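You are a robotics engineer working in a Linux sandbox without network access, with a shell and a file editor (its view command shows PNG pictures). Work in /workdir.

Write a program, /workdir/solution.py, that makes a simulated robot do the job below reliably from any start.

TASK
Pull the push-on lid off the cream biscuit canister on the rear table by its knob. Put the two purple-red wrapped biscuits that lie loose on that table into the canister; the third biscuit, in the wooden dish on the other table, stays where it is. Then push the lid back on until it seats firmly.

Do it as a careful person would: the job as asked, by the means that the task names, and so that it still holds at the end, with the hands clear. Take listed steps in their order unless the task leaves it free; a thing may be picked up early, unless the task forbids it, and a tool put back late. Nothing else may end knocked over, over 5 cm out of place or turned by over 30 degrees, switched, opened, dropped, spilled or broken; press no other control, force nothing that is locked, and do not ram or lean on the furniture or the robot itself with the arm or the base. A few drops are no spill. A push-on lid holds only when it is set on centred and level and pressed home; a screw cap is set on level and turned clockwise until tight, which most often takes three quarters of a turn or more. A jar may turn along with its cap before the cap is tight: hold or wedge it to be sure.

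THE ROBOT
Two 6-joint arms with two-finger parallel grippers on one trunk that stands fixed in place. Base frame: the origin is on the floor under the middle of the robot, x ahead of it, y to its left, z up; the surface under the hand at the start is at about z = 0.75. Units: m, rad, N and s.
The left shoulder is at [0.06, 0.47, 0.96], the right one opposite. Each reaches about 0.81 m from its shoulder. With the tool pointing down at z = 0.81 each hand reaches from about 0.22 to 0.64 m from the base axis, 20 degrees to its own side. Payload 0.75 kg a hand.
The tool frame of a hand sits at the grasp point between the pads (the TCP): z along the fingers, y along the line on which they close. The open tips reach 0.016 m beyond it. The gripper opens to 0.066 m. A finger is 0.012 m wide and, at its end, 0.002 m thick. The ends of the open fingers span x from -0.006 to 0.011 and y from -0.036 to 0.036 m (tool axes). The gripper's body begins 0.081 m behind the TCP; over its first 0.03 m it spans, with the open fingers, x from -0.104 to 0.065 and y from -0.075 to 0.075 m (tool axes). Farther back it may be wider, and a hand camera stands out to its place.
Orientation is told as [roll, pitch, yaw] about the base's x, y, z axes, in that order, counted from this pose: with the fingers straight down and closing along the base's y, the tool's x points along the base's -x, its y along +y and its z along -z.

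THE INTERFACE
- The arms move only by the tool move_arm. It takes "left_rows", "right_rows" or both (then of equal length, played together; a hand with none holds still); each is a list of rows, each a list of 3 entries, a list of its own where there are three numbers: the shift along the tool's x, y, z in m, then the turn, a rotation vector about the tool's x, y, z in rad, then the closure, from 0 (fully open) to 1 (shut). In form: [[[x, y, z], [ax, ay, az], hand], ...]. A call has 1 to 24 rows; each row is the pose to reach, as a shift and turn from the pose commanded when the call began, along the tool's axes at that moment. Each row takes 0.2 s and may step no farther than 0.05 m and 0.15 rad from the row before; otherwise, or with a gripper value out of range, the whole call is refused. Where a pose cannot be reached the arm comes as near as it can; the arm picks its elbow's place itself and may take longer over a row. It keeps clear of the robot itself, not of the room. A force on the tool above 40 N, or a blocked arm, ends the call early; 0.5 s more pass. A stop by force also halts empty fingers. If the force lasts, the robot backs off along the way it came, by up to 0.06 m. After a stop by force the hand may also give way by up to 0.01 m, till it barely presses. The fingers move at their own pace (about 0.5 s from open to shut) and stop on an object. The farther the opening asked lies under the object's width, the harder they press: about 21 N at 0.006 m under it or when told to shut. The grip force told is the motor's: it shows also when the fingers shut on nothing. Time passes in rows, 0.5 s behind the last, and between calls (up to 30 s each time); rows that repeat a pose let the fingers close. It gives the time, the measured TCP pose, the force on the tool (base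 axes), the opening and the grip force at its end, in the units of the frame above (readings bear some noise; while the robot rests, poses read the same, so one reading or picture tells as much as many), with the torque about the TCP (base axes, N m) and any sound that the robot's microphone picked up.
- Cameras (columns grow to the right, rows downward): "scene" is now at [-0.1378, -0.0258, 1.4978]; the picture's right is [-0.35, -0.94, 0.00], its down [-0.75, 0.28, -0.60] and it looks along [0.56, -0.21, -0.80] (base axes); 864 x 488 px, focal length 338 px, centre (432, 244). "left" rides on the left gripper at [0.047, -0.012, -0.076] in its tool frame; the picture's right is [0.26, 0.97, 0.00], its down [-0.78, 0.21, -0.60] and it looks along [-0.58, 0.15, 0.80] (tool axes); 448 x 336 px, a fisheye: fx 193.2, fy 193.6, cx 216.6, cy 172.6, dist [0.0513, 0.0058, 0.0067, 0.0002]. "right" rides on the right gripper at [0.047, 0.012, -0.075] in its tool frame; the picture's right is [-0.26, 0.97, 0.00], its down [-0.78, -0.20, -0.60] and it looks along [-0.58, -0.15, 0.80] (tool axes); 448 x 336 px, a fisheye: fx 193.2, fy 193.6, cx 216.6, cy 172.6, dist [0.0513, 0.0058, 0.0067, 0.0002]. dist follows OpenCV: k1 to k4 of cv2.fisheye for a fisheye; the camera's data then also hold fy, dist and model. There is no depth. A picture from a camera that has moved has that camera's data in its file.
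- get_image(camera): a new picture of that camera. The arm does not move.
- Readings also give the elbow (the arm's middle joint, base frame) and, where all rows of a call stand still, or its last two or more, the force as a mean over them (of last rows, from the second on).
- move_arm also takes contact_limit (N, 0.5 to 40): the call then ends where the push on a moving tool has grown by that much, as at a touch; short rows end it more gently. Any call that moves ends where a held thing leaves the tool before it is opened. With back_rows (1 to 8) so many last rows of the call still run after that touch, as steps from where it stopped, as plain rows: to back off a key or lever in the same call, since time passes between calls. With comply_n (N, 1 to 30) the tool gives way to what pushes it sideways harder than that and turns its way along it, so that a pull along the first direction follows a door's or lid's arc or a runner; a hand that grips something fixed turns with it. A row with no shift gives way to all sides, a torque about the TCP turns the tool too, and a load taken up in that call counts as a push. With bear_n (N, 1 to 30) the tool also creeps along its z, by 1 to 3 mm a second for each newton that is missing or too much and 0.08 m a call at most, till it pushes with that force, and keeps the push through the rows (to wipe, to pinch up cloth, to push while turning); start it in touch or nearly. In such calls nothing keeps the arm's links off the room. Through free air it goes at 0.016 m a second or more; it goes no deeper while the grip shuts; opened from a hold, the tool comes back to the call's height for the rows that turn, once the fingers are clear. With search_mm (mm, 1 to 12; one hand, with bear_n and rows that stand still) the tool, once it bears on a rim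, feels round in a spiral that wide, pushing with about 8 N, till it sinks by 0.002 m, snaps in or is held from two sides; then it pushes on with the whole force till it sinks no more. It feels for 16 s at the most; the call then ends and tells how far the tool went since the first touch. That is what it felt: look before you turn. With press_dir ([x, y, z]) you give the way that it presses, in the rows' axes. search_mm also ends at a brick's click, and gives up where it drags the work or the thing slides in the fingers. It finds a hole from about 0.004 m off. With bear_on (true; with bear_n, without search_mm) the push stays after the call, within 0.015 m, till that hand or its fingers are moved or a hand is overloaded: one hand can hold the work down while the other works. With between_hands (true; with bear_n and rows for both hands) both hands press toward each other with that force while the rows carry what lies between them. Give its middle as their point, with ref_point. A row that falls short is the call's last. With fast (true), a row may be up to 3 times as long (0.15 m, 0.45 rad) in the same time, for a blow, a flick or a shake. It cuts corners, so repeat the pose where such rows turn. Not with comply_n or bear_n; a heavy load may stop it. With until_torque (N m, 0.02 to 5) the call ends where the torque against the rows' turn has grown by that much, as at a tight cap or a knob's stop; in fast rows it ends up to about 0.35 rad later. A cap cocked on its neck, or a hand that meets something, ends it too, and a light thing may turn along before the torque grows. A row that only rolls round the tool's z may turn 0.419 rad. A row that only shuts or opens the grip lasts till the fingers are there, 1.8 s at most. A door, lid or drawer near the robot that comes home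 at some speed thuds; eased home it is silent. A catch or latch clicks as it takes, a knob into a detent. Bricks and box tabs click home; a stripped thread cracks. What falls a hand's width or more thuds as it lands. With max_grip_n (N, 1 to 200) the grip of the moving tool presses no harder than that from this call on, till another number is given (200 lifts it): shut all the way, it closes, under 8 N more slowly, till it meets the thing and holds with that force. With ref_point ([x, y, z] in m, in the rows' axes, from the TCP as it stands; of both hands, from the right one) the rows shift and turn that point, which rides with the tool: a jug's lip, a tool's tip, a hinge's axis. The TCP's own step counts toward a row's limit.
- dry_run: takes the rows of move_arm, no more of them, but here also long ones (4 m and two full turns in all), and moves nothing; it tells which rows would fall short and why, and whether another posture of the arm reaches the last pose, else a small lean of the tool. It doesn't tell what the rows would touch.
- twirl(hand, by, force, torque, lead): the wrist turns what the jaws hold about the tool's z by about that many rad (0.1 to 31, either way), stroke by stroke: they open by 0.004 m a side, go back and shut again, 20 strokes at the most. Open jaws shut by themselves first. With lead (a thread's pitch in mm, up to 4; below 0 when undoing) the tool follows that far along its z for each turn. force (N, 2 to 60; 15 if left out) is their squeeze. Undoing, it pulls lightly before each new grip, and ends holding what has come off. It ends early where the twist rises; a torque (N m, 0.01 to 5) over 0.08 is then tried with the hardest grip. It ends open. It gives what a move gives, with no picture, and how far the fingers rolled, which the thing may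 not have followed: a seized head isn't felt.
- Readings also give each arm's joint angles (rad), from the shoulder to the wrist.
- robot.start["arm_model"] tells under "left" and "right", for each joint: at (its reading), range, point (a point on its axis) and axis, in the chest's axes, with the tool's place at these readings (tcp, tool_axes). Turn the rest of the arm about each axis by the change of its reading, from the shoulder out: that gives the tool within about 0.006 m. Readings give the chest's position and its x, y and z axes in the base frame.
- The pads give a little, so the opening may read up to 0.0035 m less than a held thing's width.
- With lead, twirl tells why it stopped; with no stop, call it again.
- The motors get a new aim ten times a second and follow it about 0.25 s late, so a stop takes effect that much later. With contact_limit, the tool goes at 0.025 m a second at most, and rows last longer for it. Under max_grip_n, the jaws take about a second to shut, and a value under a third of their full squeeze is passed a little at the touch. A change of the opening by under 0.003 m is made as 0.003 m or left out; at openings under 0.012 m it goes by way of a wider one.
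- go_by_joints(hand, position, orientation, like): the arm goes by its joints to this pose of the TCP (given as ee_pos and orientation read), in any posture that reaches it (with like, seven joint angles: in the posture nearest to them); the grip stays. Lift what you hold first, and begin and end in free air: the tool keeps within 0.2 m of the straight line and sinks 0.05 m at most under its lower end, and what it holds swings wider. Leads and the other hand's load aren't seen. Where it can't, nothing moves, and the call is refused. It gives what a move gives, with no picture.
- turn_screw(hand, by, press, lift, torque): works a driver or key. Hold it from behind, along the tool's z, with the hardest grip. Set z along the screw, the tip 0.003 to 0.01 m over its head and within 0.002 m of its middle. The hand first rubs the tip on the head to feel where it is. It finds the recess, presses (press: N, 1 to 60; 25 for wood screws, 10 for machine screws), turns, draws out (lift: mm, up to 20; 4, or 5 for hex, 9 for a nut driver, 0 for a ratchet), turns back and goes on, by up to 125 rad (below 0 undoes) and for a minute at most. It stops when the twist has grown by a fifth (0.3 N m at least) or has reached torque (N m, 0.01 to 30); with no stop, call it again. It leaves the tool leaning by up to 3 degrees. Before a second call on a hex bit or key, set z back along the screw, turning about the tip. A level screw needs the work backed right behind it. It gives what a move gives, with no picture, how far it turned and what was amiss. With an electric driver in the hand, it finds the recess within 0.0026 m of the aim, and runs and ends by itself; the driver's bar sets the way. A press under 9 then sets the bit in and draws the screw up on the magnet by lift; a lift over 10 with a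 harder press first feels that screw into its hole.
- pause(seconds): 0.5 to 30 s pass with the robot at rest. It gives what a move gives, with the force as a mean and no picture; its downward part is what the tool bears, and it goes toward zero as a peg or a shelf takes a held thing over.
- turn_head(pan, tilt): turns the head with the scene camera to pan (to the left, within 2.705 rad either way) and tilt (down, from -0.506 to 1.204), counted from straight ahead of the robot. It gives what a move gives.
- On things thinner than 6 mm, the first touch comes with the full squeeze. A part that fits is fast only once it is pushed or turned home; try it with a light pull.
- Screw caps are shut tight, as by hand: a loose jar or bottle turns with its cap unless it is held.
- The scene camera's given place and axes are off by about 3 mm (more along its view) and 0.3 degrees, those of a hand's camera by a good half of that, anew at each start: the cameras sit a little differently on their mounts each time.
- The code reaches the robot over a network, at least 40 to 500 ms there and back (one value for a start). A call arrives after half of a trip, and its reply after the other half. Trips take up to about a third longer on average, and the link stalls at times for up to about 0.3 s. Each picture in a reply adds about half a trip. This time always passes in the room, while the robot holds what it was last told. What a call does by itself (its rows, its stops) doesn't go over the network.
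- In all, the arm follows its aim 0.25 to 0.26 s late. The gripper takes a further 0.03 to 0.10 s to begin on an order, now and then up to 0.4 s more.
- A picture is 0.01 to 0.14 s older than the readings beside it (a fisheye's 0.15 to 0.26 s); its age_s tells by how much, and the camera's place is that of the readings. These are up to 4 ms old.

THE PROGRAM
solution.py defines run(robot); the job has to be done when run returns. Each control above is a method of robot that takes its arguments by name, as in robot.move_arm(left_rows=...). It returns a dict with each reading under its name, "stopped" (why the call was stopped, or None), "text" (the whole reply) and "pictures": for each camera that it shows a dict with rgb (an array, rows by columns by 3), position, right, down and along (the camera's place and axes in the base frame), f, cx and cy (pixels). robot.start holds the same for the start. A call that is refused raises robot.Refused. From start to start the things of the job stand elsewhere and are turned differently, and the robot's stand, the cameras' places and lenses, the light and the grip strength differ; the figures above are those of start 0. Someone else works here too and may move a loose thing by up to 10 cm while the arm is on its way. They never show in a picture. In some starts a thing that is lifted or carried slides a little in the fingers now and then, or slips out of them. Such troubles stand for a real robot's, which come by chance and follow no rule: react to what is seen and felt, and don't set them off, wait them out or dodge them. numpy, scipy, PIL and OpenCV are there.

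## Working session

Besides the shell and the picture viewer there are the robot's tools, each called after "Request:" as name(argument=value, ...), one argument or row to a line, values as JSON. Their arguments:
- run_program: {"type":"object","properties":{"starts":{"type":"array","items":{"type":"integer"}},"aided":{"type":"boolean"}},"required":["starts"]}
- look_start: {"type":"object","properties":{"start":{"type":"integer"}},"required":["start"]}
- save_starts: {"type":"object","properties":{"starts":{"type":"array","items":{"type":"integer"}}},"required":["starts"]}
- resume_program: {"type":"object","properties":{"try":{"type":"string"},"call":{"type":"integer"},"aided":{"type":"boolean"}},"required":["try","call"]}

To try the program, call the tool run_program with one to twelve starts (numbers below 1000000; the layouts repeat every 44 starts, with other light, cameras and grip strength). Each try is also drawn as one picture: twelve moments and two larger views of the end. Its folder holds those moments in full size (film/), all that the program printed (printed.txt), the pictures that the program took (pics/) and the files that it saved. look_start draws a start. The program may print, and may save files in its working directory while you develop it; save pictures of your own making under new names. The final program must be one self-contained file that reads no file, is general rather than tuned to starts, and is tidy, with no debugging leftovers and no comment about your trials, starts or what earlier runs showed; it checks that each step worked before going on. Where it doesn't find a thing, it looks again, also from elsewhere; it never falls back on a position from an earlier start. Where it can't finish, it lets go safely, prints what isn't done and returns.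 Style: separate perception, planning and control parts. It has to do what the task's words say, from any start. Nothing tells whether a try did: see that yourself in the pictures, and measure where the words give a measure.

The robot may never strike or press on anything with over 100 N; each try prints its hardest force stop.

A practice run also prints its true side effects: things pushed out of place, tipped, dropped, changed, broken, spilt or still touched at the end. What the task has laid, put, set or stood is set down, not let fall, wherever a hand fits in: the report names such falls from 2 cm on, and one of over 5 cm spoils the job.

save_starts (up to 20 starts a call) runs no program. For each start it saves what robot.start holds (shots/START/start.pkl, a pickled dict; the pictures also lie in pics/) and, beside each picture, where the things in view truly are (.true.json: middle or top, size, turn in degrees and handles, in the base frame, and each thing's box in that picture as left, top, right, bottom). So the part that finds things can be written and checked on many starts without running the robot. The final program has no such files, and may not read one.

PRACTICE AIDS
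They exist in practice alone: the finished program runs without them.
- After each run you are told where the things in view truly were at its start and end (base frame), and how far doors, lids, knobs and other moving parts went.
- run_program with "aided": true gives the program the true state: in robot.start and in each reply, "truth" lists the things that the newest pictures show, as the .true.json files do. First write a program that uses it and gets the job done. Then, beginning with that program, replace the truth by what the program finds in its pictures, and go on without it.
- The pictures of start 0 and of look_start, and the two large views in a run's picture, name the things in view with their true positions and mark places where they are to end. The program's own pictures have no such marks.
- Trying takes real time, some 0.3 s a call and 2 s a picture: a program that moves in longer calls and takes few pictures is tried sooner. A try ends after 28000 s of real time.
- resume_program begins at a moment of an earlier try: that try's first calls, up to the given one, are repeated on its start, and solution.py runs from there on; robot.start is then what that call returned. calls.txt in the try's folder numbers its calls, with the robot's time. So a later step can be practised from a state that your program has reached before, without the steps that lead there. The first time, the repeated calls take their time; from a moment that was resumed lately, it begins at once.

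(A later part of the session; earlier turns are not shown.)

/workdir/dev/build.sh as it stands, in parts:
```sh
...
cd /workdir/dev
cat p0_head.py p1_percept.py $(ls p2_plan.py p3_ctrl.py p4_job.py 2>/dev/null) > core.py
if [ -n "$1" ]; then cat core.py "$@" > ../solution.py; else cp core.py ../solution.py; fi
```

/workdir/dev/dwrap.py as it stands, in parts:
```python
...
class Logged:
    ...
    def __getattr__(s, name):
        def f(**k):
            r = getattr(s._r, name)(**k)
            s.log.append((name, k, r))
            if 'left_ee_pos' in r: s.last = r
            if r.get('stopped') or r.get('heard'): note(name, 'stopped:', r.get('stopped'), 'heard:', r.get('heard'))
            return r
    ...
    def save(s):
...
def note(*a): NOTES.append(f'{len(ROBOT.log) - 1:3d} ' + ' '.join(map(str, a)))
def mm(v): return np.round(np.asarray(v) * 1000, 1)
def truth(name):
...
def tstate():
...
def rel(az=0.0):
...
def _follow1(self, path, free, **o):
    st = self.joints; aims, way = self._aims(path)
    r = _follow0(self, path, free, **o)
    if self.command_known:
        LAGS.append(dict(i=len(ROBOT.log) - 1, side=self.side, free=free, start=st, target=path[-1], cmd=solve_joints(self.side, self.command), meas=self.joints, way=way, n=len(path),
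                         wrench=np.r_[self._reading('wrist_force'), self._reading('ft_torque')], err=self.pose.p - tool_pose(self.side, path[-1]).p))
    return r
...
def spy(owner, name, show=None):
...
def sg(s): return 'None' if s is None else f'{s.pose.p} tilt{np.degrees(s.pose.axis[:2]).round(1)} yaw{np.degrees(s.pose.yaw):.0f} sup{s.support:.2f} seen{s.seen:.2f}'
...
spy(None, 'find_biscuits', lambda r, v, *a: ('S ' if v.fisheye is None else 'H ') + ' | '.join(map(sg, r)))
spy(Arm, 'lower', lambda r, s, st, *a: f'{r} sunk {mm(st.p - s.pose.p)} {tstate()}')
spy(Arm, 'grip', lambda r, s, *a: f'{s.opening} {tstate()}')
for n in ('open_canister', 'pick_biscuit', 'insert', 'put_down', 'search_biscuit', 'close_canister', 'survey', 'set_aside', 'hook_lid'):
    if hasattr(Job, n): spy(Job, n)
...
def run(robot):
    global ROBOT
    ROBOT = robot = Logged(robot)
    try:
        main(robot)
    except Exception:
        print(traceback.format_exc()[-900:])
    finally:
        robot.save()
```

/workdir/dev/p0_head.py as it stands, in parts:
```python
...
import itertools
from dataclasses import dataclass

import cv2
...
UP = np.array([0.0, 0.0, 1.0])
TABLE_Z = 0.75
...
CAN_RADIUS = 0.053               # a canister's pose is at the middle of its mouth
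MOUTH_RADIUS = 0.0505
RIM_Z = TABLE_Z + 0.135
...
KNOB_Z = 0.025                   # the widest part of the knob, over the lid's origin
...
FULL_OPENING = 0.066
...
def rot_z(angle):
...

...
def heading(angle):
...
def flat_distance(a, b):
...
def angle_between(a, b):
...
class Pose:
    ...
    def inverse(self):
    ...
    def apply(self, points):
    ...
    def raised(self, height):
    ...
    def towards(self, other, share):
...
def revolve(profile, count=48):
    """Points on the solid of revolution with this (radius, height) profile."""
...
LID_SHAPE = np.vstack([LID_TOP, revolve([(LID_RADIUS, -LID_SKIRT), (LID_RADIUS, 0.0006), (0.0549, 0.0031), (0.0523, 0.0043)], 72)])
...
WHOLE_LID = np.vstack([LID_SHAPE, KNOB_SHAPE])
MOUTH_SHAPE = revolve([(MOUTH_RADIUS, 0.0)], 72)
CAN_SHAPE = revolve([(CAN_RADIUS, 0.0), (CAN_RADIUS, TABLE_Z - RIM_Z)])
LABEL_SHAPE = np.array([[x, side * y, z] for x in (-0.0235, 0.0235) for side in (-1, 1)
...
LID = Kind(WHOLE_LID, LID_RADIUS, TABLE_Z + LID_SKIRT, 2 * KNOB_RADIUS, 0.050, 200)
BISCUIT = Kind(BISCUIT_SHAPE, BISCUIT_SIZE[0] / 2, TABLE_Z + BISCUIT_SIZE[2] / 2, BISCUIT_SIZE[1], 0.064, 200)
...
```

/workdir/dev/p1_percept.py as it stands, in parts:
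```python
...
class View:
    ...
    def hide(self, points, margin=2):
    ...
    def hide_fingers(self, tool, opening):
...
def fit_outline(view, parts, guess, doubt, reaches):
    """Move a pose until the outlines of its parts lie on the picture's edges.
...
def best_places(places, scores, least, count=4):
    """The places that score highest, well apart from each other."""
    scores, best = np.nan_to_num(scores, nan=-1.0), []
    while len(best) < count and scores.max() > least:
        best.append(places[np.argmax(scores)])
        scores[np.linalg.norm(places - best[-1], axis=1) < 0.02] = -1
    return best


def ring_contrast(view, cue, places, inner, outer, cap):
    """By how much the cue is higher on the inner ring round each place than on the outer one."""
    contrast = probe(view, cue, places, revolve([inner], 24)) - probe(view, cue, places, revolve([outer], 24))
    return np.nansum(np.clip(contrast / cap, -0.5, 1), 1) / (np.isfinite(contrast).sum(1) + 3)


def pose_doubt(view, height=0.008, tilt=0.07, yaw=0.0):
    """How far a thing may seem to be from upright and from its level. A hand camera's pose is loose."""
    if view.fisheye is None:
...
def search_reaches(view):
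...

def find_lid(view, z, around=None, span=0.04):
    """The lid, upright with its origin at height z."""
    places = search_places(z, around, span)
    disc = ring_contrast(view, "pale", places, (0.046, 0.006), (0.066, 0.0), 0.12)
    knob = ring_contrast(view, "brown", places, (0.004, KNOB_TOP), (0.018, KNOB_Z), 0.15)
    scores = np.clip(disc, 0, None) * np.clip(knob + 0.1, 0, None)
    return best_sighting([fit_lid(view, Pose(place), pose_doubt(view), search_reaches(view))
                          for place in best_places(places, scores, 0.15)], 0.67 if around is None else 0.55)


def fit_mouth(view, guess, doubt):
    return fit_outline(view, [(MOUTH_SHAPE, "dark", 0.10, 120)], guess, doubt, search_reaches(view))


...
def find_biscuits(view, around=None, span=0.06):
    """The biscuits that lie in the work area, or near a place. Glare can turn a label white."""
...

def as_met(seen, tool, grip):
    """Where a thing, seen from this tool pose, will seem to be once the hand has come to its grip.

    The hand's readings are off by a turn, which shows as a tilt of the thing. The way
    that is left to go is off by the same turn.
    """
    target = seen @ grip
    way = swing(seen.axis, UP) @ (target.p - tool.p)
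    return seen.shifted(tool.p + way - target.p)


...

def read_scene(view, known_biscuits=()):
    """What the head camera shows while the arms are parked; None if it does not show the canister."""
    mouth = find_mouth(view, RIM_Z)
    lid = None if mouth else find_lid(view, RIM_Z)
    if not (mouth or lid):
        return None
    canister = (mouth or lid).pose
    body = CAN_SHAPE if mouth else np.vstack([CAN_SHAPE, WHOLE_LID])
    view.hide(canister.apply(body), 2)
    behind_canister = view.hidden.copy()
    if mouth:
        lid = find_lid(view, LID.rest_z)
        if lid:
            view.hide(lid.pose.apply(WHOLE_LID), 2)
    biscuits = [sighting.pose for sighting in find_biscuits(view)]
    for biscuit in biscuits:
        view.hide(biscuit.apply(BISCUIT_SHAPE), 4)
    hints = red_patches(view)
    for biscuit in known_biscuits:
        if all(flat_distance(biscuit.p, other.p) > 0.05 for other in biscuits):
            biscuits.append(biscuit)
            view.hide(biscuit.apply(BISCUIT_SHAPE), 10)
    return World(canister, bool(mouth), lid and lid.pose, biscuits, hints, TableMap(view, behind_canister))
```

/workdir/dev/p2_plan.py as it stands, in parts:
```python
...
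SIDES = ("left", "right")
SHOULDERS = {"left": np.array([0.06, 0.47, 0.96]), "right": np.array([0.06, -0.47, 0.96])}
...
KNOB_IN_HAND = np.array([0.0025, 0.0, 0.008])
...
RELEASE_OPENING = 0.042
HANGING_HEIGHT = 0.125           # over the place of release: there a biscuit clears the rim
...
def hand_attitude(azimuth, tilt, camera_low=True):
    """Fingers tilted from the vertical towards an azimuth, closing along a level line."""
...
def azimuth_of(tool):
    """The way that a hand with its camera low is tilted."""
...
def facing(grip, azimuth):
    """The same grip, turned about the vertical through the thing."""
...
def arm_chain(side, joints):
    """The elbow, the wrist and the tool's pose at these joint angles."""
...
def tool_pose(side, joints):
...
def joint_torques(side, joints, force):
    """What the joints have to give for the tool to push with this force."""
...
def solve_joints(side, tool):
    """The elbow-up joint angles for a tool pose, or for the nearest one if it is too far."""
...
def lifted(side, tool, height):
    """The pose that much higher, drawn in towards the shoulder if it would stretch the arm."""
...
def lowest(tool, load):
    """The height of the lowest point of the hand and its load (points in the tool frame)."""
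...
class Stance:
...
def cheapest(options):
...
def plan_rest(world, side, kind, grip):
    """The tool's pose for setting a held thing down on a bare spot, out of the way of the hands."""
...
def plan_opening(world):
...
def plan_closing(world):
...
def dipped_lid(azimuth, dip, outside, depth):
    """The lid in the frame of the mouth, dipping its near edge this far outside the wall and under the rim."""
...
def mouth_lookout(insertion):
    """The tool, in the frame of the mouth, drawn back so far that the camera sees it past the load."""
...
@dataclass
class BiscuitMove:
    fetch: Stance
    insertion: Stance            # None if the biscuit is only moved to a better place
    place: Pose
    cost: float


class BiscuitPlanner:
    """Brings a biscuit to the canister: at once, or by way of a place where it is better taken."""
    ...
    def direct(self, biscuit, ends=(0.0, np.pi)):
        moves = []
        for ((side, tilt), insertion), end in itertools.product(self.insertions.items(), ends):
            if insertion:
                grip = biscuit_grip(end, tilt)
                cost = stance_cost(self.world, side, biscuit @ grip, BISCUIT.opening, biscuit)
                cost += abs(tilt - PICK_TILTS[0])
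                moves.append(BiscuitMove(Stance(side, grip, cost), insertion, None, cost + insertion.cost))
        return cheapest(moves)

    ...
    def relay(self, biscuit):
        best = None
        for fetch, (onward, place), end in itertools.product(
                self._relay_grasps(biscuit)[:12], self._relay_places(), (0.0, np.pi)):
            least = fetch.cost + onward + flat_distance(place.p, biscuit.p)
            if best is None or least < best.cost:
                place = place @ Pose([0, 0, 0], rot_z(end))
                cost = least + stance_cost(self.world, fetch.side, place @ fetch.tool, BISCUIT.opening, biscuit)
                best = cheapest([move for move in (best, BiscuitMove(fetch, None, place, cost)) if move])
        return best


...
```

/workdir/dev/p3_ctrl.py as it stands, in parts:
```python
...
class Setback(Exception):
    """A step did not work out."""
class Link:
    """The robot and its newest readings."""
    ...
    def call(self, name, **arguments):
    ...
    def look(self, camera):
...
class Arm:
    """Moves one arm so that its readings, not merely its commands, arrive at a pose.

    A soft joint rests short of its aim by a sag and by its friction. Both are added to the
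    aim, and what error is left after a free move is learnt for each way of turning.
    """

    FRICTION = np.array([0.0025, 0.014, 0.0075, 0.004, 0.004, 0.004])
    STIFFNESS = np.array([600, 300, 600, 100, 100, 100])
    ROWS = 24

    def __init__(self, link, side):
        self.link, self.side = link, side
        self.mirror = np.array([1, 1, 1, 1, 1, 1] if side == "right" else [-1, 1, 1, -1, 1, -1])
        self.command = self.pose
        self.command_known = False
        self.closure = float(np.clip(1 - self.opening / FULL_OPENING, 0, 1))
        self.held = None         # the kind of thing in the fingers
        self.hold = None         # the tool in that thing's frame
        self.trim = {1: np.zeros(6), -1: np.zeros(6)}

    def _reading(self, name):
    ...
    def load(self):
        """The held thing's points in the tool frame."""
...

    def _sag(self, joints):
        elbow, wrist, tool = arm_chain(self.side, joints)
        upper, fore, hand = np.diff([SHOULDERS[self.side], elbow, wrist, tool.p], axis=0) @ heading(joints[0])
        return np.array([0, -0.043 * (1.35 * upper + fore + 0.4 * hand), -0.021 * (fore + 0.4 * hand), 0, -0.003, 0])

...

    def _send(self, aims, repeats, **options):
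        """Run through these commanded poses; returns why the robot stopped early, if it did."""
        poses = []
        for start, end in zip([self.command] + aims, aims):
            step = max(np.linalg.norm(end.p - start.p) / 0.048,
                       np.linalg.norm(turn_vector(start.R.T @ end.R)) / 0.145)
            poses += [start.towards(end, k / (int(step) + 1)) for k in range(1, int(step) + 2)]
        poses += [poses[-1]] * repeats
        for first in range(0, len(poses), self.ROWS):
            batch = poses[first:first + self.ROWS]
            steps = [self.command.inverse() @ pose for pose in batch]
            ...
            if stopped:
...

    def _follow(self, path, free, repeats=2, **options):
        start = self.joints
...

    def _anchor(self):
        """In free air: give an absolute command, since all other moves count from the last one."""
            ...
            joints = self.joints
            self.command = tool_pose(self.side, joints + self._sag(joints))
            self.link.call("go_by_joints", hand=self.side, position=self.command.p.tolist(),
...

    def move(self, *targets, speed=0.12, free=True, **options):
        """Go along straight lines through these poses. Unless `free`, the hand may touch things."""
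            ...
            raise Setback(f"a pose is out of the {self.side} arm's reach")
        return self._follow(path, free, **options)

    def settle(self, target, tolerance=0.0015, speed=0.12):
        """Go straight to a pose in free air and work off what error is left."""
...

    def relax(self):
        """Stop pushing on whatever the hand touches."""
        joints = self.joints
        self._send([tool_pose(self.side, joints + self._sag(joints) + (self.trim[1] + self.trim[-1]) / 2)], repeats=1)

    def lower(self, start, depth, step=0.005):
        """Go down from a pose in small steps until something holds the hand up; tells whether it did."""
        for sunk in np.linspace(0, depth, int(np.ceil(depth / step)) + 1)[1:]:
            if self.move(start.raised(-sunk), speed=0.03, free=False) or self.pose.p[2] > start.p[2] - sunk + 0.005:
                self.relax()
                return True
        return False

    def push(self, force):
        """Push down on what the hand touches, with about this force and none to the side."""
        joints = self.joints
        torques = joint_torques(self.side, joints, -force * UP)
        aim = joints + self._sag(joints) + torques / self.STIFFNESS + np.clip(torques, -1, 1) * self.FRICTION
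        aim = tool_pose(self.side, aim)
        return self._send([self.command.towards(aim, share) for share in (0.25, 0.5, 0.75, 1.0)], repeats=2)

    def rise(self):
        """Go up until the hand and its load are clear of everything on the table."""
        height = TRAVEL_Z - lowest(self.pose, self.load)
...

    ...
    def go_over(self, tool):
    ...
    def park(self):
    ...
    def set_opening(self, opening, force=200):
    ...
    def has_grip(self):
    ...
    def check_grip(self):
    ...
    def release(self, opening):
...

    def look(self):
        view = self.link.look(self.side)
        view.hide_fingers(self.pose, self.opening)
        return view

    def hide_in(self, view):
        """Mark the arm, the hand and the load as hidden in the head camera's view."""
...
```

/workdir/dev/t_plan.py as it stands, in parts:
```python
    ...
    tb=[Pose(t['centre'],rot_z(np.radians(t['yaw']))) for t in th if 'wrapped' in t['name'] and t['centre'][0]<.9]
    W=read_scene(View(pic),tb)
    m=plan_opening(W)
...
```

View /workdir/pics/sheet.png

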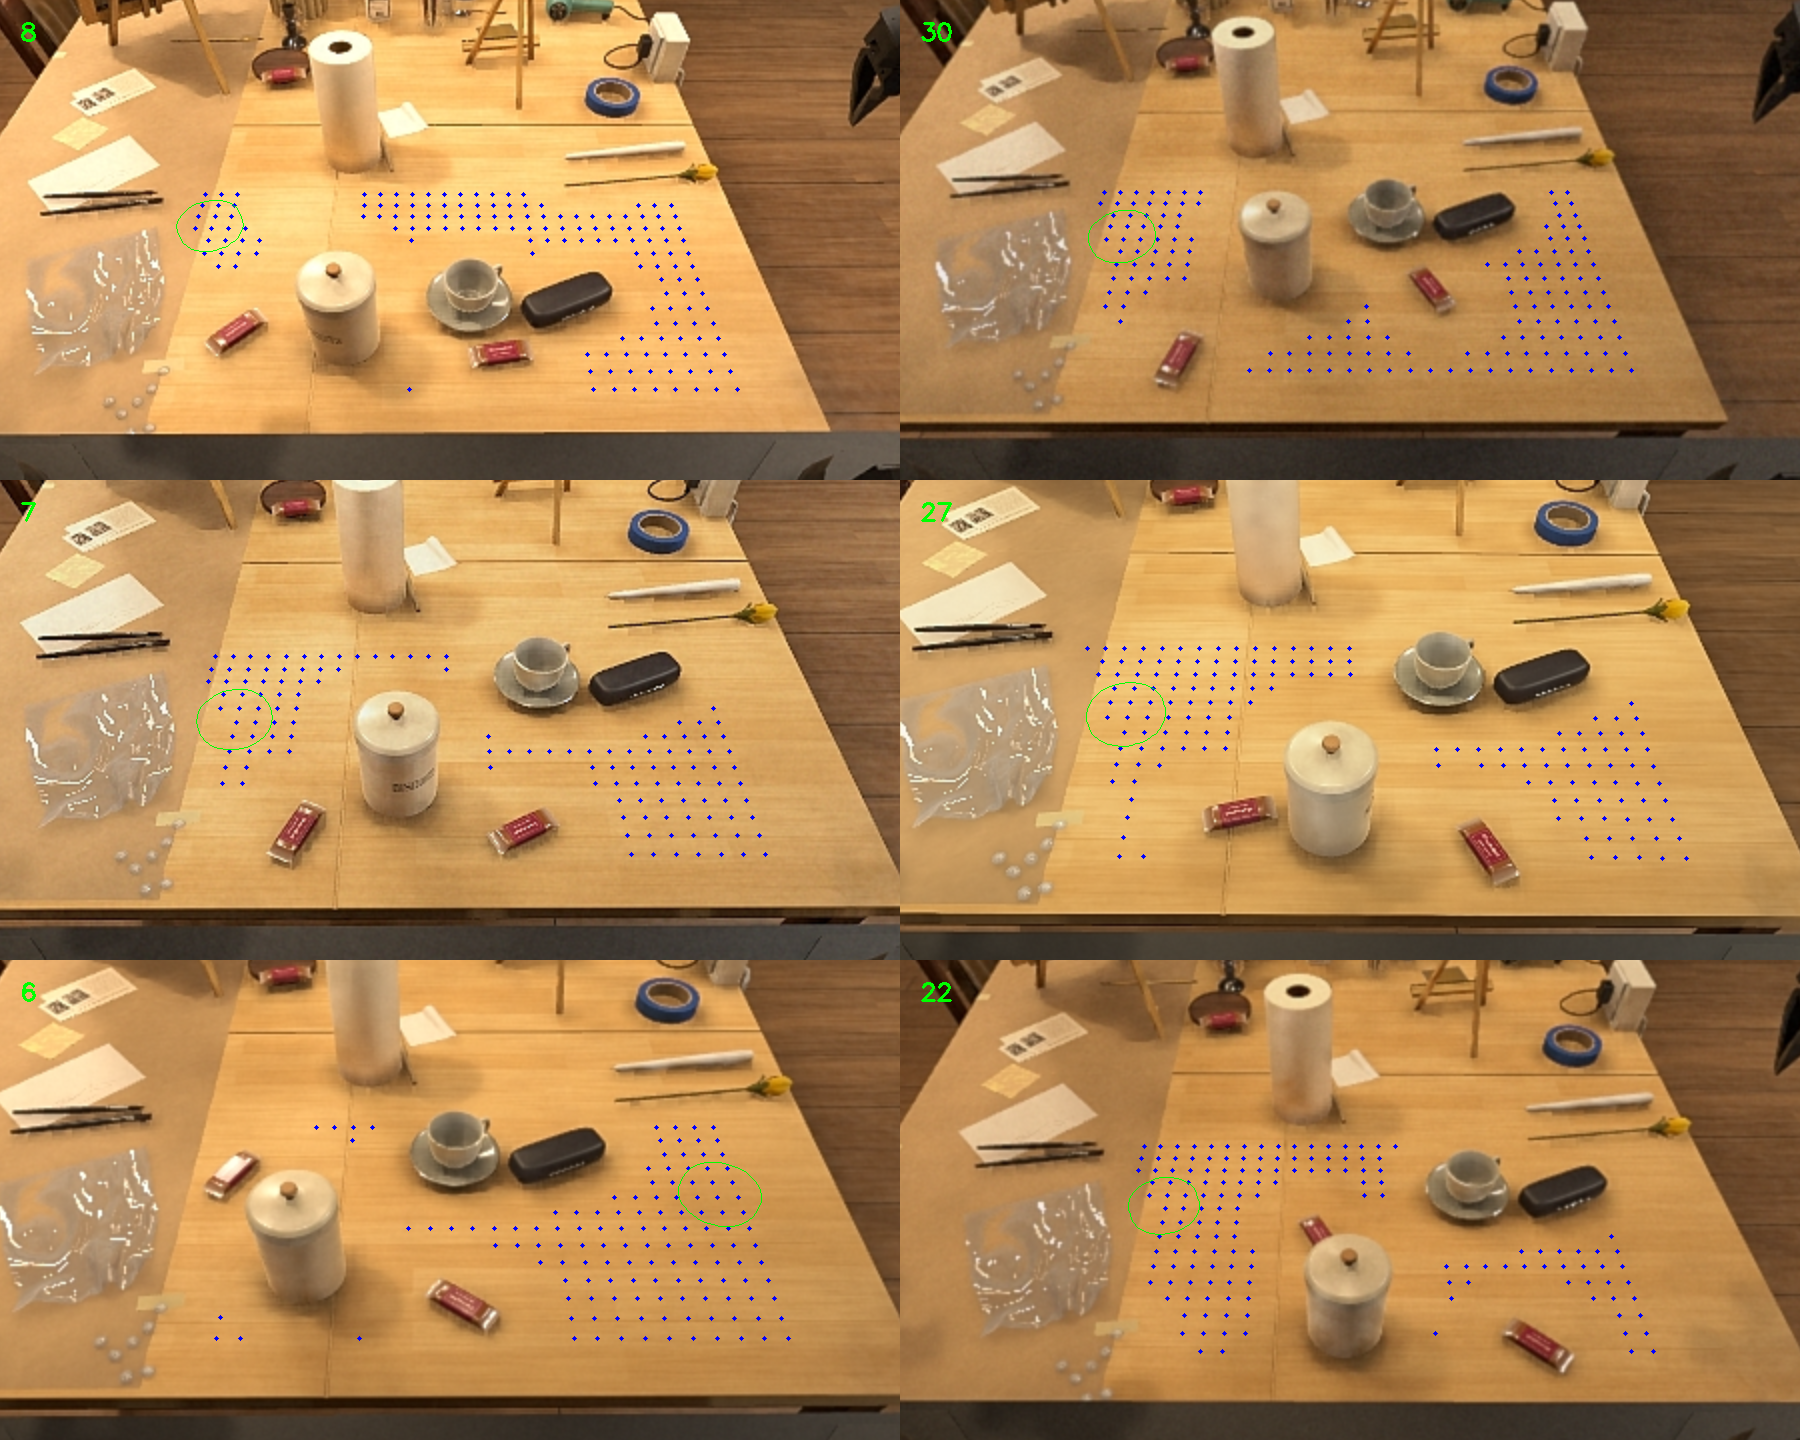

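```bash
cd /workdir/dev && python - <<'E'
s=open('p0_head.py').read()
s=s.replace("MOUTH_RADIUS = 0.0505","MOUTH_RADIUS = 0.052").replace("MOUTH_SHAPE = revolve([(MOUTH_RADIUS, 0.0)], 72)\n","")
open('p0_head.py','w').write(s)

s=open('p1_percept.py').read()
s=s.replace('''    return fit_outline(view, [(MOUTH_SHAPE, "dark", 0.10, 120)], guess, doubt, search_reaches(view))
''','''    """Fit the dark inside of the canister, into which the bright rim bleeds by part of a pixel."""
    bleed = 0.6 * np.linalg.norm(guess.p - view.pose.p) / view.focal[0]
    disc = revolve([(MOUTH_RADIUS - bleed, 0.0)], 72)
    return fit_outline(view, [(disc, "dark", 0.10, 120)], guess, doubt, search_reaches(view))
''')
s=s.replace('''def find_lid(''','''def fit_held_lid(view, guess):
    """The fingers hide the knob, but they also keep it in place: the lid mostly turns about it."""
    knob = Pose(KNOB_Z * UP)
    sighting = fit_outline(view, [(LID_SHAPE - knob.p, "pale", 0.04, 120)], guess @ knob,
                           [0.003, 0.003, 0.003, 0.08, 0.08, 0], search_reaches(view))
    return replace(sighting, pose=sighting.pose @ knob.inverse())


def find_lid(''')
s=s.replace("def read_scene(view, known_biscuits=()):","def read_scene(view, known_lid=None, known_biscuits=()):")
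s=s.replace('''    if mouth:
        lid = find_lid(view, LID.rest_z)
        if lid:
            view.hide(lid.pose.apply(WHOLE_LID), 2)
''','''    if mouth:
        lid = find_lid(view, LID.rest_z) or known_lid
        if lid:
            view.hide(lid.pose.apply(WHOLE_LID), 2)
''')
open('p1_percept.py','w').write(s)
s=open('p0_head.py').read()
s=s.replace("import dataclass\n","import dataclass, replace\n")
open('p0_head.py','w').write(s)

s=open('p3_ctrl.py').read()
a=s.index("    A soft joint rests"); b=s.index("    def __init__(self, link, side)")
s=s[:a]+'''    A soft joint rests short of its aim by a sag and by its friction, which both grow with the
    weight that it bears. They are added to the aim, and so is the error that was left nearby.
    """

    SAG = np.array([0, -0.045, -0.0185, 0, -0.014, 0])                   # for each m of lever
    LOAD_FRICTION = np.array([0, 0.0215, 0.006, 0, 0.005, 0])
    FRICTION = np.array([0.0024, 0.007, 0.005, 0.0025, 0.003, 0.0025])
    STIFFNESS = np.array([600, 300, 600, 100, 100, 100])                 # N m for each rad
    ROWS = 24

'''+s[b:]
s=s.replace("self.trim = {1: np.zeros(6), -1: np.zeros(6)}","self.trim = np.zeros(6)")
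a=s.index("    def _sag(self"); b=s.index("    def _send(self")
s=s[:a]+'''    def _aim(self, joints, way=0.0):
        """The joint angles to ask for, so that joints that turn this way (-1 to 1) arrive here."""
        elbow, wrist, tool = arm_chain(self.side, joints)
        upper, fore, hand = np.diff([SHOULDERS[self.side], elbow, wrist, tool.p], axis=0) @ heading(joints[0])
        levers = np.array([0, 1.35 * upper + fore + 0.4 * hand, fore + 0.4 * hand, 0, hand, 0])
        return joints + self.trim + self.SAG * levers + way * (self.FRICTION + self.LOAD_FRICTION * np.abs(levers))

    def _aims(self, path):
        """The commanded poses that bring the joints along a path."""
        last = self.joints
        way = (solve_joints(self.side, self.command) - self._aim(last)) / (self._aim(last, 1) - self._aim(last))
        aims = []
        for joints in path:
            way = np.clip(np.clip(way, -1, 1) + (joints - last) / 0.002, -1, 1)
            self.trim *= np.exp(-np.abs(joints - last).max() / 0.4)
            aims.append(tool_pose(self.side, self._aim(joints, way)))
            last = joints
        return aims

'''+s[b:]
a=s.index("    def _follow(self"); b=s.index("    def _anchor(self")
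s=s[:a]+'''    def _follow(self, path, free):
        stopped = self._send(self._aims(path), repeats=2)
        if stopped and free:
            raise Setback(f"the {self.side} arm was stopped ({stopped})")
        if free:
            self.trim = np.clip(self.trim + 0.7 * (path[-1] - self.joints), -0.025, 0.025)
        return stopped

'''+s[b:]
s=s.replace("self.command = tool_pose(self.side, joints + self._sag(joints))","self.command = tool_pose(self.side, self._aim(joints))")
s=s.replace("speed=0.12, free=True, **options):","speed=0.12, free=True):").replace("return self._follow(path, free, **options)","return self._follow(path, free)")
a=s.index("    def relax(self"); b=s.index("    def rise(self")
s=s[:a]+'''    def relax(self):
        """Stop pushing on whatever the hand touches."""
        self._send([tool_pose(self.side, self._aim(self.joints))], repeats=1)

    def lower(self, start, depth, step=0.003):
        """Go down from a pose in small steps until something holds the hand up; tells whether it did."""
        drag = None
        for sunk in np.linspace(0, depth, int(np.ceil(depth / step)) + 1)[1:]:
            stopped = self.move(start.raised(-sunk), speed=0.04, free=False)
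            force = self._reading("wrist_force")[2]
            drag = drag or np.clip(force, 6, 12)
            if stopped or force > drag + 5 or self.pose.p[2] > start.p[2] - sunk + 0.007:
                self.relax()
                return True
        return False

    def push(self, force):
        """Push down on what the hand touches, with about this force and none to the side."""
        torques = joint_torques(self.side, self.joints, -force * UP)
        aim = tool_pose(self.side, self._aim(self.joints, np.clip(torques, -1, 1)) + torques / self.STIFFNESS)
        return self._send([self.command.towards(aim, share) for share in (0.25, 0.5, 0.75, 1.0)], repeats=2)

'''+s[b:]
open('p3_ctrl.py','w').write(s)
s=open('dwrap.py').read()
s=s.replace("st = self.joints; aims, way = self._aims(path)","st = self.joints; way = np.sign(path[-1] - (path[-2] if len(path) > 1 else st))")
s=s.replace("'search_biscuit', ","'search', ")
s=s.replace("spy(Arm, 'grip'","""spy(None, 'fit_held_lid', lambda r, v, g: f'{sg(r)} d{mm(r.pose.p - g.p)} {np.degrees(angle_between(r.pose.axis, g.axis)):.1f}')
spy(Arm, 'push', lambda r, s, f: f"{f} {s._reading('wrist_force')} {rel()}")
spy(Arm, 'grip'""").replace("f'{r} sunk {mm(st.p - s.pose.p)} {tstate()}'","f'{r} sunk {mm(st.p - s.pose.p)} {rel() if s.held is LID and s.pose.p[2] > .87 else tstate()}'")
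s=s.replace("""    finally:
        robot.save()""","""    finally:
        print('END', rel(), [t['centre'] for t in truth('wrapped biscuit') if t['centre'][0] < .9])
        robot.save()""")
s=s.replace("            if 'left_ee_pos' in r: s.last = r\n","            if 'truth' in r: s.last = r\n")
open('dwrap.py','w').write(s)
E
cat > p4_job.py <<'E'
# ======================================================================================
# The job
# ======================================================================================

BISCUIT_COUNT = 2
MOST_STEPS = 30
MOST_SETBACKS = 12
HEAD_POSES = ((0.0, 0.95), (0.25, 0.85), (-0.25, 1.05))
# Dip, distance outside the wall and depth under the rim of the lid's near edge, as it is put on.
OVER_THE_RIM = (0.17, 0.007, -0.008)
HOOKING = ((0.17, 0.007, 0.008), (0.17, -0.004, 0.009), (0.0, -0.004, 0.009), (0.0, 0.0, 0.010))
PRESS_FORCES = (8, 15, 22, 29, 36)


class Job:
    """Looks at the table, takes the step that is due, and looks again."""

    def __init__(self, robot):
        self.link = Link(robot)
        self.arms = {side: Arm(self.link, side) for side in SIDES}
        self.world = None
        self.found_lid = None            # what only a hand camera has shown
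        self.found_biscuits = []
        self.stowed = 0
        self.lost_over_mouth = 0

    @property
    def lid_is_fast(self):
        """The lid pops as it comes off and snaps as it seats."""
        return self.link.sounds.rfind("snap") >= self.link.sounds.rfind("pop")

    @property
    def is_filled(self):
        return self.stowed >= BISCUIT_COUNT and not self.world.biscuits

    # ---- looking ----

    def survey(self):
        for arm in self.arms.values():
            arm.park()
        for pan, tilt in HEAD_POSES:
            if np.abs(np.subtract(self.link.readings["head pan, tilt"], (pan, tilt))).max() > 0.02:
                self.link.call("turn_head", pan=pan, tilt=tilt)
                self.link.call("pause", seconds=0.5)
            world = read_scene(self.link.look("scene"), self.found_lid, self.found_biscuits)
            if world:
                self.world = world
                self.stowed = max(min(self.stowed, BISCUIT_COUNT - len(world.biscuits)), 0)
                return
        raise Setback("the canister is not in sight")

    def search(self, find, hints=()):
        """Look over the table with the hand cameras, first where the head camera sees badly."""
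        places = [*hints, self.world.canister.p + [0.12, 0, 0]]
        places += [np.array([x, y, TABLE_Z]) for y in (0.3, 0.1, -0.1, -0.3) for x in (0.35, 0.6)]
        for place in places:
            side, pose = lookout(place)
            arm = self.take(side)
            arm.go_over(pose)
            arm.move(pose)
            view = arm.look()
            view.hide(self.world.canister.apply(CAN_SHAPE))
            sighting = find(view, place)
            if sighting:
                return sighting
        return None

    def search_biscuit(self):
        sighting = self.search(lambda view, place: next(iter(find_biscuits(view, place, 0.2)), None), self.world.hints[:3])
        if sighting:
            self.found_biscuits = [sighting.pose]
        elif self.lost_over_mouth:
            self.stowed, self.lost_over_mouth = self.stowed + 1, self.lost_over_mouth - 1
        else:
            raise Setback("a biscuit is not in sight")

    def search_lid(self):
        self.found_lid = self.search(lambda view, place: find_lid(view, LID.rest_z, place, 0.15))
        if self.found_lid is None:
            raise Setback("the lid is not in sight")

    def check_canister(self):
        """Make sure with the head camera, as far as the arms let it see, that the canister has stayed."""
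        view = self.link.look("scene")
        for arm in self.arms.values():
            arm.hide_in(view)
        known = self.world.canister
        sighting = fit_mouth(view, known, pose_doubt(view))
        if sighting.seen > 0.3 and (sighting.support < 0.5 or flat_distance(sighting.pose.p, known.p) > 0.005):
            raise Setback("the canister has moved")

    def sight(self, arm, thing, grip, find):
        """Find a thing anew with the hand's camera, as the arm's own readings have it."""
        sighting = find(arm.look(), thing.p[2], thing.p)
        if sighting is None or flat_distance(sighting.pose.p, thing.p) > 0.04:
            raise Setback("a thing is not where it was seen")
        return as_met(sighting.pose, arm.pose, grip)

    def home_in(self, arm, thing, grip, heights, find):
        """Come down over a thing, sighting it from each of these heights over the grip."""
        arm.go_over(thing @ grip)
        for height in heights:
            arm.settle(lifted(arm.side, thing @ grip, height), tolerance=0.004)
            thing = self.sight(arm, thing, grip, find)
        return thing

    # ---- handling ----

    def take(self, side):
        """The arm on this side, with the other one out of its way."""
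        for other in self.arms.values():
            if other.side != side:
                other.park()
        return self.arms[side]

    def put_down(self, arm, tool):
        arm.go_over(tool)
        arm.check_grip()
        arm.move(lifted(arm.side, tool, 0.09), tool.raised(0.021))
        if not arm.lower(tool.raised(0.021), 0.051):
            raise Setback("the table was not felt")
        arm.release(arm.held.opening)
        arm.rise()

    def set_aside(self, arm):
        """After a setback: put down what the hand still holds."""
        rest = plan_rest(self.world, arm.side, arm.held, arm.hold)
        if rest is None:
            raise Setback("no place was found to put a thing down")
        self.put_down(arm, rest.tool)

    def pick_lid(self, grasp):
        arm = self.take(grasp.side)
        arm.set_opening(LID.opening)
        self.found_lid = None
        lid = self.home_in(arm, self.world.lid, grasp.tool, (0.07, 0.025), find_lid)
        target = lid @ grasp.tool
        arm.settle(target.raised(0.004), speed=0.04)
        arm.move(target, speed=0.02, free=False)
        arm.grip(LID, lid.inverse() @ arm.pose)
        start = arm.pose
        arm.move(start.raised(0.02), speed=0.015, free=False)
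        if self.lid_is_fast:
            arm.lower(start.raised(0.02), 0.03)
            arm.release(LID.opening)
            raise Setback("the lid did not come off")
        arm.move(start.raised(0.04), speed=0.04, free=False)
        arm.check_grip()
        return arm

    def open_canister(self):
        move = plan_opening(self.world)
        if move is None:
            raise Setback("no way was found to take the lid off")
        self.put_down(self.pick_lid(move.fetch), move.leave.tool)

    def pick_biscuit(self, biscuit, grasp):
        arm = self.take(grasp.side)
        arm.set_opening(BISCUIT.opening)
        arm.go_over(biscuit @ grasp.tool)
        self.check_canister()
        self.found_biscuits = []
        find = functools.partial(find_biscuit, yaw=biscuit.yaw)
        target = self.home_in(arm, biscuit, grasp.tool, (0.10, 0.035), find) @ grasp.tool
        arm.settle(target.raised(0.018), speed=0.05)
        arm.move(target, speed=0.025, free=False)
        if arm.pose.p[2] > target.p[2] + 0.002:
            arm.relax()
        arm.grip(BISCUIT, grasp.tool)
        arm.move(arm.pose.raised(0.03), speed=0.05, free=False)
        arm.check_grip()
        return arm

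    def insert(self, arm, grip):
        """Hang the held biscuit into the canister and let it go."""
        lookout = self.world.canister @ mouth_lookout(grip)
        arm.go_over(lookout)
        arm.move(lookout)
        mouth = self.sight(arm, self.world.canister, grip, find_mouth)
        above = (mouth @ grip).raised(HANGING_HEIGHT)
        arm.settle(above, tolerance=0.004)
        blocked = arm.lower(above, HANGING_HEIGHT - 0.035, step=0.012)
        arm.check_grip()
        sighting = fit_mouth(arm.look(), mouth, [0.01, 0.01, 0.003, 0.02, 0.02, 0])
        if sighting.support < 0.4 or lowest(arm.pose, arm.load) > mouth.p[2] - 0.03:
            raise Setback("the biscuit does not hang in the canister")
        if not blocked:
            arm.lower((sighting.pose @ grip).raised(0.035), 0.035, step=0.009)
        arm.release(RELEASE_OPENING)
        self.stowed += 1
        self.link.call("pause", seconds=0.5)
        arm.move(arm.pose.raised(0.05), speed=0.05, free=False)

    def move_biscuit(self):
        move = BiscuitPlanner(self.world).best_move()
        if move is None:
            raise Setback("no way was found to take a biscuit")
        arm = self.pick_biscuit(move.biscuit, move.fetch)
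        if move.insertion:
            self.insert(arm, move.insertion.tool)
        else:
            self.put_down(arm, move.place @ move.fetch.tool)

    def close_canister(self):
        """The lid will hide the mouth, so the empty hand finds it first, in the same posture."""
        move = plan_closing(self.world)
        if move is None:
            raise Setback("no way was found to put the lid on")
        arm, grip = self.take(move.leave.side), move.leave.tool
        arm.set_opening(FULL_OPENING)
        mouth = self.home_in(arm, self.world.canister, grip, (0.07, 0.012), find_mouth)
        arm.go_over(self.world.lid @ move.fetch.tool)
        self.check_canister()
        self.pick_lid(move.fetch)
        self.hook_lid(arm, mouth, grip)
        self.press_lid(arm)

    def hook_lid(self, arm, mouth, grip):
        """Hook the lid's near edge over the rim, draw it against the wall, and lay the lid level."""
        azimuth = azimuth_of(grip)
        over = mouth @ dipped_lid(azimuth, *OVER_THE_RIM)
        arm.go_over(over @ grip)
        arm.move((over @ grip).raised(0.015))
        arm.check_grip()
        sighting = fit_held_lid(arm.look(with_load=True), arm.pose @ arm.hold.inverse())
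        if sighting.support < 0.3:
            raise Setback("the lid does not sit in the fingers as it should")
        arm.hold = facing(sighting.pose.inverse() @ arm.pose, azimuth)
        arm.settle(over @ arm.hold, speed=0.03)
        note('over', rel(azimuth), 'read', mm(((mouth @ Pose([0, 0, 0], rot_z(azimuth))).inverse() @ arm.pose @ arm.hold.inverse()).apply([0, 0, .008]) - [0, 0, .008]))
        stages = [mouth @ dipped_lid(azimuth, *stage) @ arm.hold for stage in HOOKING]
        arm.move(*stages, speed=0.02, free=False)
        arm.check_grip()
        touched = arm.lower(stages[-1], 0.018)
        note('height', mm(arm.pose.p[2] - (mouth @ arm.hold).p[2]), rel(azimuth))
        if not touched or arm.pose.p[2] > (mouth @ arm.hold).p[2] + 0.008:
            raise Setback("the lid did not slip over the rim")

    def press_lid(self, arm):
        """With the knob loose between the fingers, their tips press the lid home."""
        arm.release(LID.width + 0.006)
        for force in PRESS_FORCES:
            was_fast = self.lid_is_fast
            if arm.push(force) or was_fast:
                break
        arm.relax()
        arm.set_opening(LID.opening)
        arm.move(arm.pose.raised(0.04), speed=0.05, free=False)
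        if not self.lid_is_fast:
            raise Setback("the lid did not snap home")

    # ---- deciding ----

    def note_losses(self):
        """Open a hand that has lost what it held."""
        for arm in self.arms.values():
            if arm.held and not arm.has_grip():
                if arm.held is BISCUIT and flat_distance(arm.pose.p, self.world.canister.p) < 0.1:
                    self.lost_over_mouth += 1
                arm.release(RELEASE_OPENING)

    def step(self):
        """Take the step that is due; tells whether the job is done."""
        self.note_losses()
        self.survey()
        holder = next((arm for arm in self.arms.values() if arm.held), None)
        if holder:
            self.set_aside(holder)
        elif not self.world.is_open:
            if self.is_filled and self.lid_is_fast:
                return True
            self.open_canister()
        elif self.world.biscuits:
            self.move_biscuit()
        elif not self.is_filled:
            self.search_biscuit()
        elif self.world.lid is None:
            self.search_lid()
        else:
            self.close_canister()
        return False

    def wind_up(self):
        """Leave the hands empty and clear, and say what is not done."""
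        self.note_losses()
        for arm in self.arms.values():
            if arm.held:
                self.set_aside(arm)
            arm.park()


def run(robot):
    job = Job(robot)
    setbacks = 0
    for _ in range(MOST_STEPS):
        try:
            if job.step():
                print("Done: both biscuits are in the canister, and the lid has snapped home.")
                return
        except (Setback, robot.Refused) as setback:
            print(f"Setback: {str(setback)[:70]}")
            setbacks += 1
            if setbacks >= MOST_SETBACKS:
                break
    print(f"Not done: {BISCUIT_COUNT - job.stowed} biscuits are left out, and the lid is not seated over both.")
    job.wind_up()


E
python - <<'E'
s=open('p1_percept.py').read()
s=s.replace('''def as_met(''','''def find_biscuit(view, z, around, yaw):
    """The biscuit that lies near this place at about this turn; either end may be its front."""
    for sighting in find_biscuits(view, around):
        along = sighting.pose.R[:, 0] @ heading(yaw)
        if abs(along) > 0.95:
            return replace(sighting, pose=sighting.pose @ Pose([0, 0, 0], rot_z(np.pi * (along < 0))))
    return None


def as_met(''')
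open('p1_percept.py','w').write(s)
s=open('p2_plan.py').read()
s=s.replace("class BiscuitMove:\n","class BiscuitMove:\n    biscuit: Pose\n").replace("BiscuitMove(Stance(","BiscuitMove(biscuit, Stance(").replace("BiscuitMove(fetch, None","BiscuitMove(biscuit, fetch, None")
s=s.replace('''        return best


def lookout(world, place):''','''        return best

    def best_move(self):
        for plan in (self.direct, self.relay):
            move = cheapest(filter(None, map(plan, self.world.biscuits)))
            if move:
                return move
        return None


def lookout(place):''')
open('p2_plan.py','w').write(s)
s=open('p3_ctrl.py').read()
s=s.replace('''    def look(self):
        view = self.link.look(self.side)
        view.hide_fingers(self.pose, self.opening)
''','''    def look(self, with_load=False):
        view = self.link.look(self.side)
        view.hide_fingers(self.pose, self.opening)
        if self.held and not with_load:
            view.hide(self.pose.apply(self.load), 6)
''')
open('p3_ctrl.py','w').write(s)
E
sed -i 's/read_scene(View(pic),tb)/read_scene(View(pic),None,tb)/' t_plan.py
./build.sh dwrap.py; python t_scene.py | head -3; python - <<'E'
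from dbg import *
for run,i in (('019_start3',180),('019_start3',221),('019_start3',264),('019_start3',308),('019_start0',166),('019_start1',159),('019_start2',215)):
    v,t,r=load(run,i); tilt=.8 if '3' in run else .4
    g=Pose(t.apply(KNOB_IN_HAND)); R=t.R@hand_attitude(0,tilt).T; g=Pose(g.p-R[:,2]*KNOB_Z,R)
    s=fit_held_lid(v,g); print(run,i,round(s.support,2),round(s.seen,2),'knob',t.inverse().apply(s.pose.apply([0,0,KNOB_Z]))*1e3,'tilt',np.degrees(R.T@s.pose.axis)[:2].round(1))
E
```

```text
0 [-4. -5.] 1.00 | [-1. -5.] -0 1.00 1.0 | [-1. -5.] -1 0.99 1.0 0.7s
1 [-6. -1.] 0.90 | [-5. -1.] 2 1.00 1.0 | [-4.  1.] 1 1.00 1.0 0.6s
2 [-6.  1.] 0.88 | [-2.  3.] -1 1.00 1.0 | [-1. -1.] 1 0.99 1.0 0.6s
019_start3 180 0.58 0.62 knob [5.4476 0.3663 7.9357] tilt [-1.6  3.7]
019_start3 221 0.57 0.64 knob [2.3625 0.4863 7.4982] tilt [-1.3 -0.4]
019_start3 264 0.58 0.65 knob [1.8281 0.0237 7.4716] tilt [-1.3 -0.8]
019_start3 308 0.65 0.62 knob [ 1.774  -0.1356  7.6357] tilt [-2.8 -8.6]
019_start0 166 0.66 0.76 knob [ 1.3365 -0.2765  8.2457] tilt [-0.4  2. ]
019_start1 159 0.71 0.75 knob [ 2.602  -0.1565  8.0657] tilt [-1.8  0. ]
019_start2 215 0.62 0.73 knob [1.1555 2.2626 7.1149] tilt [-0.6  0.5]
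```

Request:
run_program(
  starts=[4,5,6,7,8,9],
  aided=true,
)

```text
start 4: the program ran to its end; ended at 263 s after 150 calls; force stops 0; side effects: none; picture: runs/020_start4/film.png
truly, at the start (base frame, m): biscuit canister middle [0.553, 0.009, 0.817], turned -119.0 degrees; wrapped biscuit middle [0.438, -0.112, 0.758], turned 153.0 degrees; wrapped biscuit middle [0.485, 0.126, 0.758], turned -173.0 degrees; lid middle [0.553, 0.009, 0.893], turned -119.0 degrees; coffee cup middle [0.648, -0.191, 0.783], turned -55.0 degrees
truly, at the end (base frame, m): biscuit canister middle [0.553, 0.009, 0.817], turned -119.0 degrees; wrapped biscuit middle [0.555, 0.04, 0.801], turned 97.0 degrees; wrapped biscuit middle [0.554, 0.008, 0.771], turned -177.0 degrees; plastic wrapping film middle [0.508, 0.48, 0.754], its own corners [[0.67, 0.426, 0.758], [0.592, 0.629, 0.754], [0.354, 0.524, 0.762], [0.425, 0.371, 0.782]], 90% lying open
truly, parts that move: glasses case lid turns from 0 (shut) to 95 (open) degrees: -0 at the start, -0 to -0 on the way, -0 at the end
Done: both biscuits are in the canister, and the lid has snapped home.
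END unseen bis[0.553, 0.009, 0.817]t0 wra[0.555, 0.04, 0.801]t81 wra[0.554, 0.008, 0.771]t165 [[0.555, 0.04, 0.801], [0.554, 0.008, 0.771]]

start 5: the program ran to its end; ended at 390 s after 194 calls; force stops 0; side effects: none; picture: runs/020_start5/film.png
truly, at the start (base frame, m): biscuit canister middle [0.531, 0.191, 0.817], turned 132.0 degrees; wrapped biscuit middle [0.392, -0.045, 0.758], turned 65.0 degrees; wrapped biscuit middle [0.454, 0.365, 0.758], turned -30.0 degrees; lid middle [0.531, 0.191, 0.893], turned 132.0 degrees; glasses case lid middle [0.583, -0.155, 0.779], turned to -0.0 degrees (shut 0.0, open 95.0); silk tulip middle [0.745, -0.413, 0.762], turned -88.0 degrees
truly, at the end (base frame, m): biscuit canister middle [0.53, 0.191, 0.817], turned 131.0 degrees; plastic wrapping film middle [0.458, 0.529, 0.754], its own corners [[0.62, 0.476, 0.758], [0.542, 0.679, 0.751], [0.301, 0.575, 0.758], [0.376, 0.408, 0.778]], 92% lying open; lid middle [0.53, 0.191, 0.894], turned 132.0 degrees
truly, parts that move: glasses case lid turns from 0 (shut) to 95 (open) degrees: -0 at the start, -0 to -0 on the way, -0 at the end
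Setback: the left hand does not hold what it should
Done: both biscuits are in the canister, and the lid has snapped home.
END lid[0. 0. 1.] t0 can[0.53, 0.191, 0.817] t0 [[0.53, 0.191, 0.769]]

start 6: the program ran to its end; ended at 432 s after 222 calls; force stops 0; side effects: none; picture: runs/020_start6/film.png
truly, at the start (base frame, m): biscuit canister middle [0.428, 0.155, 0.817], turned -175.0 degrees; wrapped biscuit middle [0.369, -0.053, 0.758], turned 54.0 degrees; wrapped biscuit middle [0.608, 0.282, 0.758], turned -31.0 degrees; lid middle [0.428, 0.155, 0.893], turned -175.0 degrees
truly, at the end (base frame, m): biscuit canister middle [0.428, 0.155, 0.817], turned -175.0 degrees; wrapped biscuit middle [0.351, 0.026, 0.758], turned 6.0 degrees; glass pebble middle [0.298, 0.381, 0.753], turned -150.0 degrees; plastic wrapping film middle [0.508, 0.48, 0.754], its own corners [[0.67, 0.426, 0.758], [0.592, 0.629, 0.754], [0.354, 0.524, 0.762], [0.425, 0.371, 0.782]], 90% lying open; lid middle [0.561, -0.419, 0.772], turned 108.0 degrees
truly, parts that move: glasses case lid turns from 0 (shut) to 95 (open) degrees: -0 at the start, -0 to -0 on the way, -0 at the end
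Setback: a thing is not where it was seen
Setback: a thing is not where it was seen
Setback: a thing is not where it was seen
Setback: a thing is not where it was seen
Setback: a thing is not where it was seen
Setback: a thing is not where it was seen
Setback: a thing is not where it was seen
Setback: a thing is not where it was seen
Setback: a thing is not where it was seen
Setback: a thing is not where it was seen
Setback: a thing is not where it was seen
Setback: a thing is not where it was seen
Not done: 1 biscuits are left out, and the lid is not seated over both.
END lid[ 133. -574. -121.] t0 can[0.428, 0.155, 0.817] t0 [[0.351, 0.026, 0.758]]

start 7: the program ran to its end; ended at 248 s after 151 calls; force stops 0; side effects: none; picture: runs/020_start7/film.png
truly, at the start (base frame, m): biscuit canister middle [0.431, 0.036, 0.817], turned -60.0 degrees; wrapped biscuit middle [0.353, -0.133, 0.758], turned 118.0 degrees; wrapped biscuit middle [0.353, 0.173, 0.758], turned 156.0 degrees; lid middle [0.431, 0.036, 0.893], turned -60.0 degrees
truly, at the end (base frame, m): biscuit canister middle [0.431, 0.036, 0.817], turned -60.0 degrees; plastic wrapping film middle [0.508, 0.48, 0.754], its own corners [[0.669, 0.426, 0.758], [0.592, 0.63, 0.754], [0.354, 0.524, 0.762], [0.425, 0.371, 0.782]], 90% lying open
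truly, parts that move: glasses case lid turns from 0 (shut) to 95 (open) degrees: -0 at the start, -0 to -0 on the way, -0 at the end
Done: both biscuits are in the canister, and the lid has snapped home.
END unseen bis[0.431, 0.036, 0.817]t0 wra[0.431, 0.036, 0.769]t12 wra[0.431, 0.036, 0.789]t15 [[0.431, 0.036, 0.769], [0.431, 0.036, 0.789]]

start 8: the program ran to its end; ended at 394 s after 198 calls; force stops 0; side effects: none; picture: runs/020_start8/film.png
truly, at the start (base frame, m): biscuit canister middle [0.379, 0.121, 0.817], turned -121.0 degrees; wrapped biscuit middle [0.344, -0.116, 0.758], turned -81.0 degrees; wrapped biscuit middle [0.387, 0.291, 0.758], turned 135.0 degrees; lid middle [0.379, 0.121, 0.893], turned -121.0 degrees; coffee cup middle [0.454, -0.083, 0.783], turned -55.0 degrees; saucer middle [0.447, -0.073, 0.76], turned 90.0 degrees; glasses case lid middle [0.439, -0.228, 0.779], turned to -0.0 degrees (shut 0.0, open 95.0); glasses case middle [0.439, -0.228, 0.759], turned 114.0 degrees
truly, at the end (base frame, m): biscuit canister middle [0.377, 0.122, 0.817], turned -120.0 degrees; plastic wrapping film middle [0.458, 0.53, 0.754], its own corners [[0.619, 0.476, 0.758], [0.542, 0.68, 0.754], [0.304, 0.574, 0.762], [0.375, 0.421, 0.782]], 90% lying open; lid middle [0.377, 0.122, 0.893], turned -121.0 degrees
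truly, parts that move: glasses case lid turns from 0 (shut) to 95 (open) degrees: -0 at the start, -0 to -0 on the way, -0 at the end
Done: both biscuits are in the canister, and the lid has snapped home.
END lid[0. 0. 0.] t0 can[0.377, 0.122, 0.817] t0 [[0.38, 0.138, 0.791], [0.377, 0.122, 0.769]]

start 9: the program ran to its end; ended at 337 s after 174 calls; force stops 0; side effects: none; picture: runs/020_start9/film.png
truly, at the start (base frame, m): biscuit canister middle [0.541, -0.133, 0.817], turned -164.0 degrees; wrapped biscuit middle [0.407, -0.156, 0.758], turned 98.0 degrees; wrapped biscuit middle [0.521, 0.066, 0.758], turned 53.0 degrees; lid middle [0.541, -0.133, 0.893], turned -164.0 degrees; coffee cup middle [0.598, -0.291, 0.783], turned -55.0 degrees; saucer middle [0.591, -0.281, 0.76], turned 90.0 degrees
truly, at the end (base frame, m): biscuit canister middle [0.54, -0.133, 0.817], turned -163.0 degrees; wrapped biscuit middle [0.54, -0.133, 0.769], turned -112.0 degrees; wrapped biscuit middle [0.541, -0.133, 0.787], turned -109.0 degrees; plastic wrapping film middle [0.458, 0.48, 0.754], its own corners [[0.62, 0.426, 0.758], [0.542, 0.629, 0.754], [0.304, 0.524, 0.762], [0.375, 0.371, 0.782]], 90% lying open; glasses case lid middle [0.583, -0.436, 0.779], turned to -0.0 degrees (shut 0.0, open 95.0); glasses case middle [0.583, -0.436, 0.759], turned 114.0 degrees
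truly, parts that move: glasses case lid turns from 0 (shut) to 95 (open) degrees: -0 at the start, -0 to -0 on the way, -0 at the end
Done: both biscuits are in the canister, and the lid has snapped home.
END unseen bis[0.54, -0.133, 0.817]t0 wra[0.54, -0.133, 0.769]t12 wra[0.541, -0.133, 0.787]t14 [[0.54, -0.133, 0.769], [0.541, -0.133, 0.787]]
```

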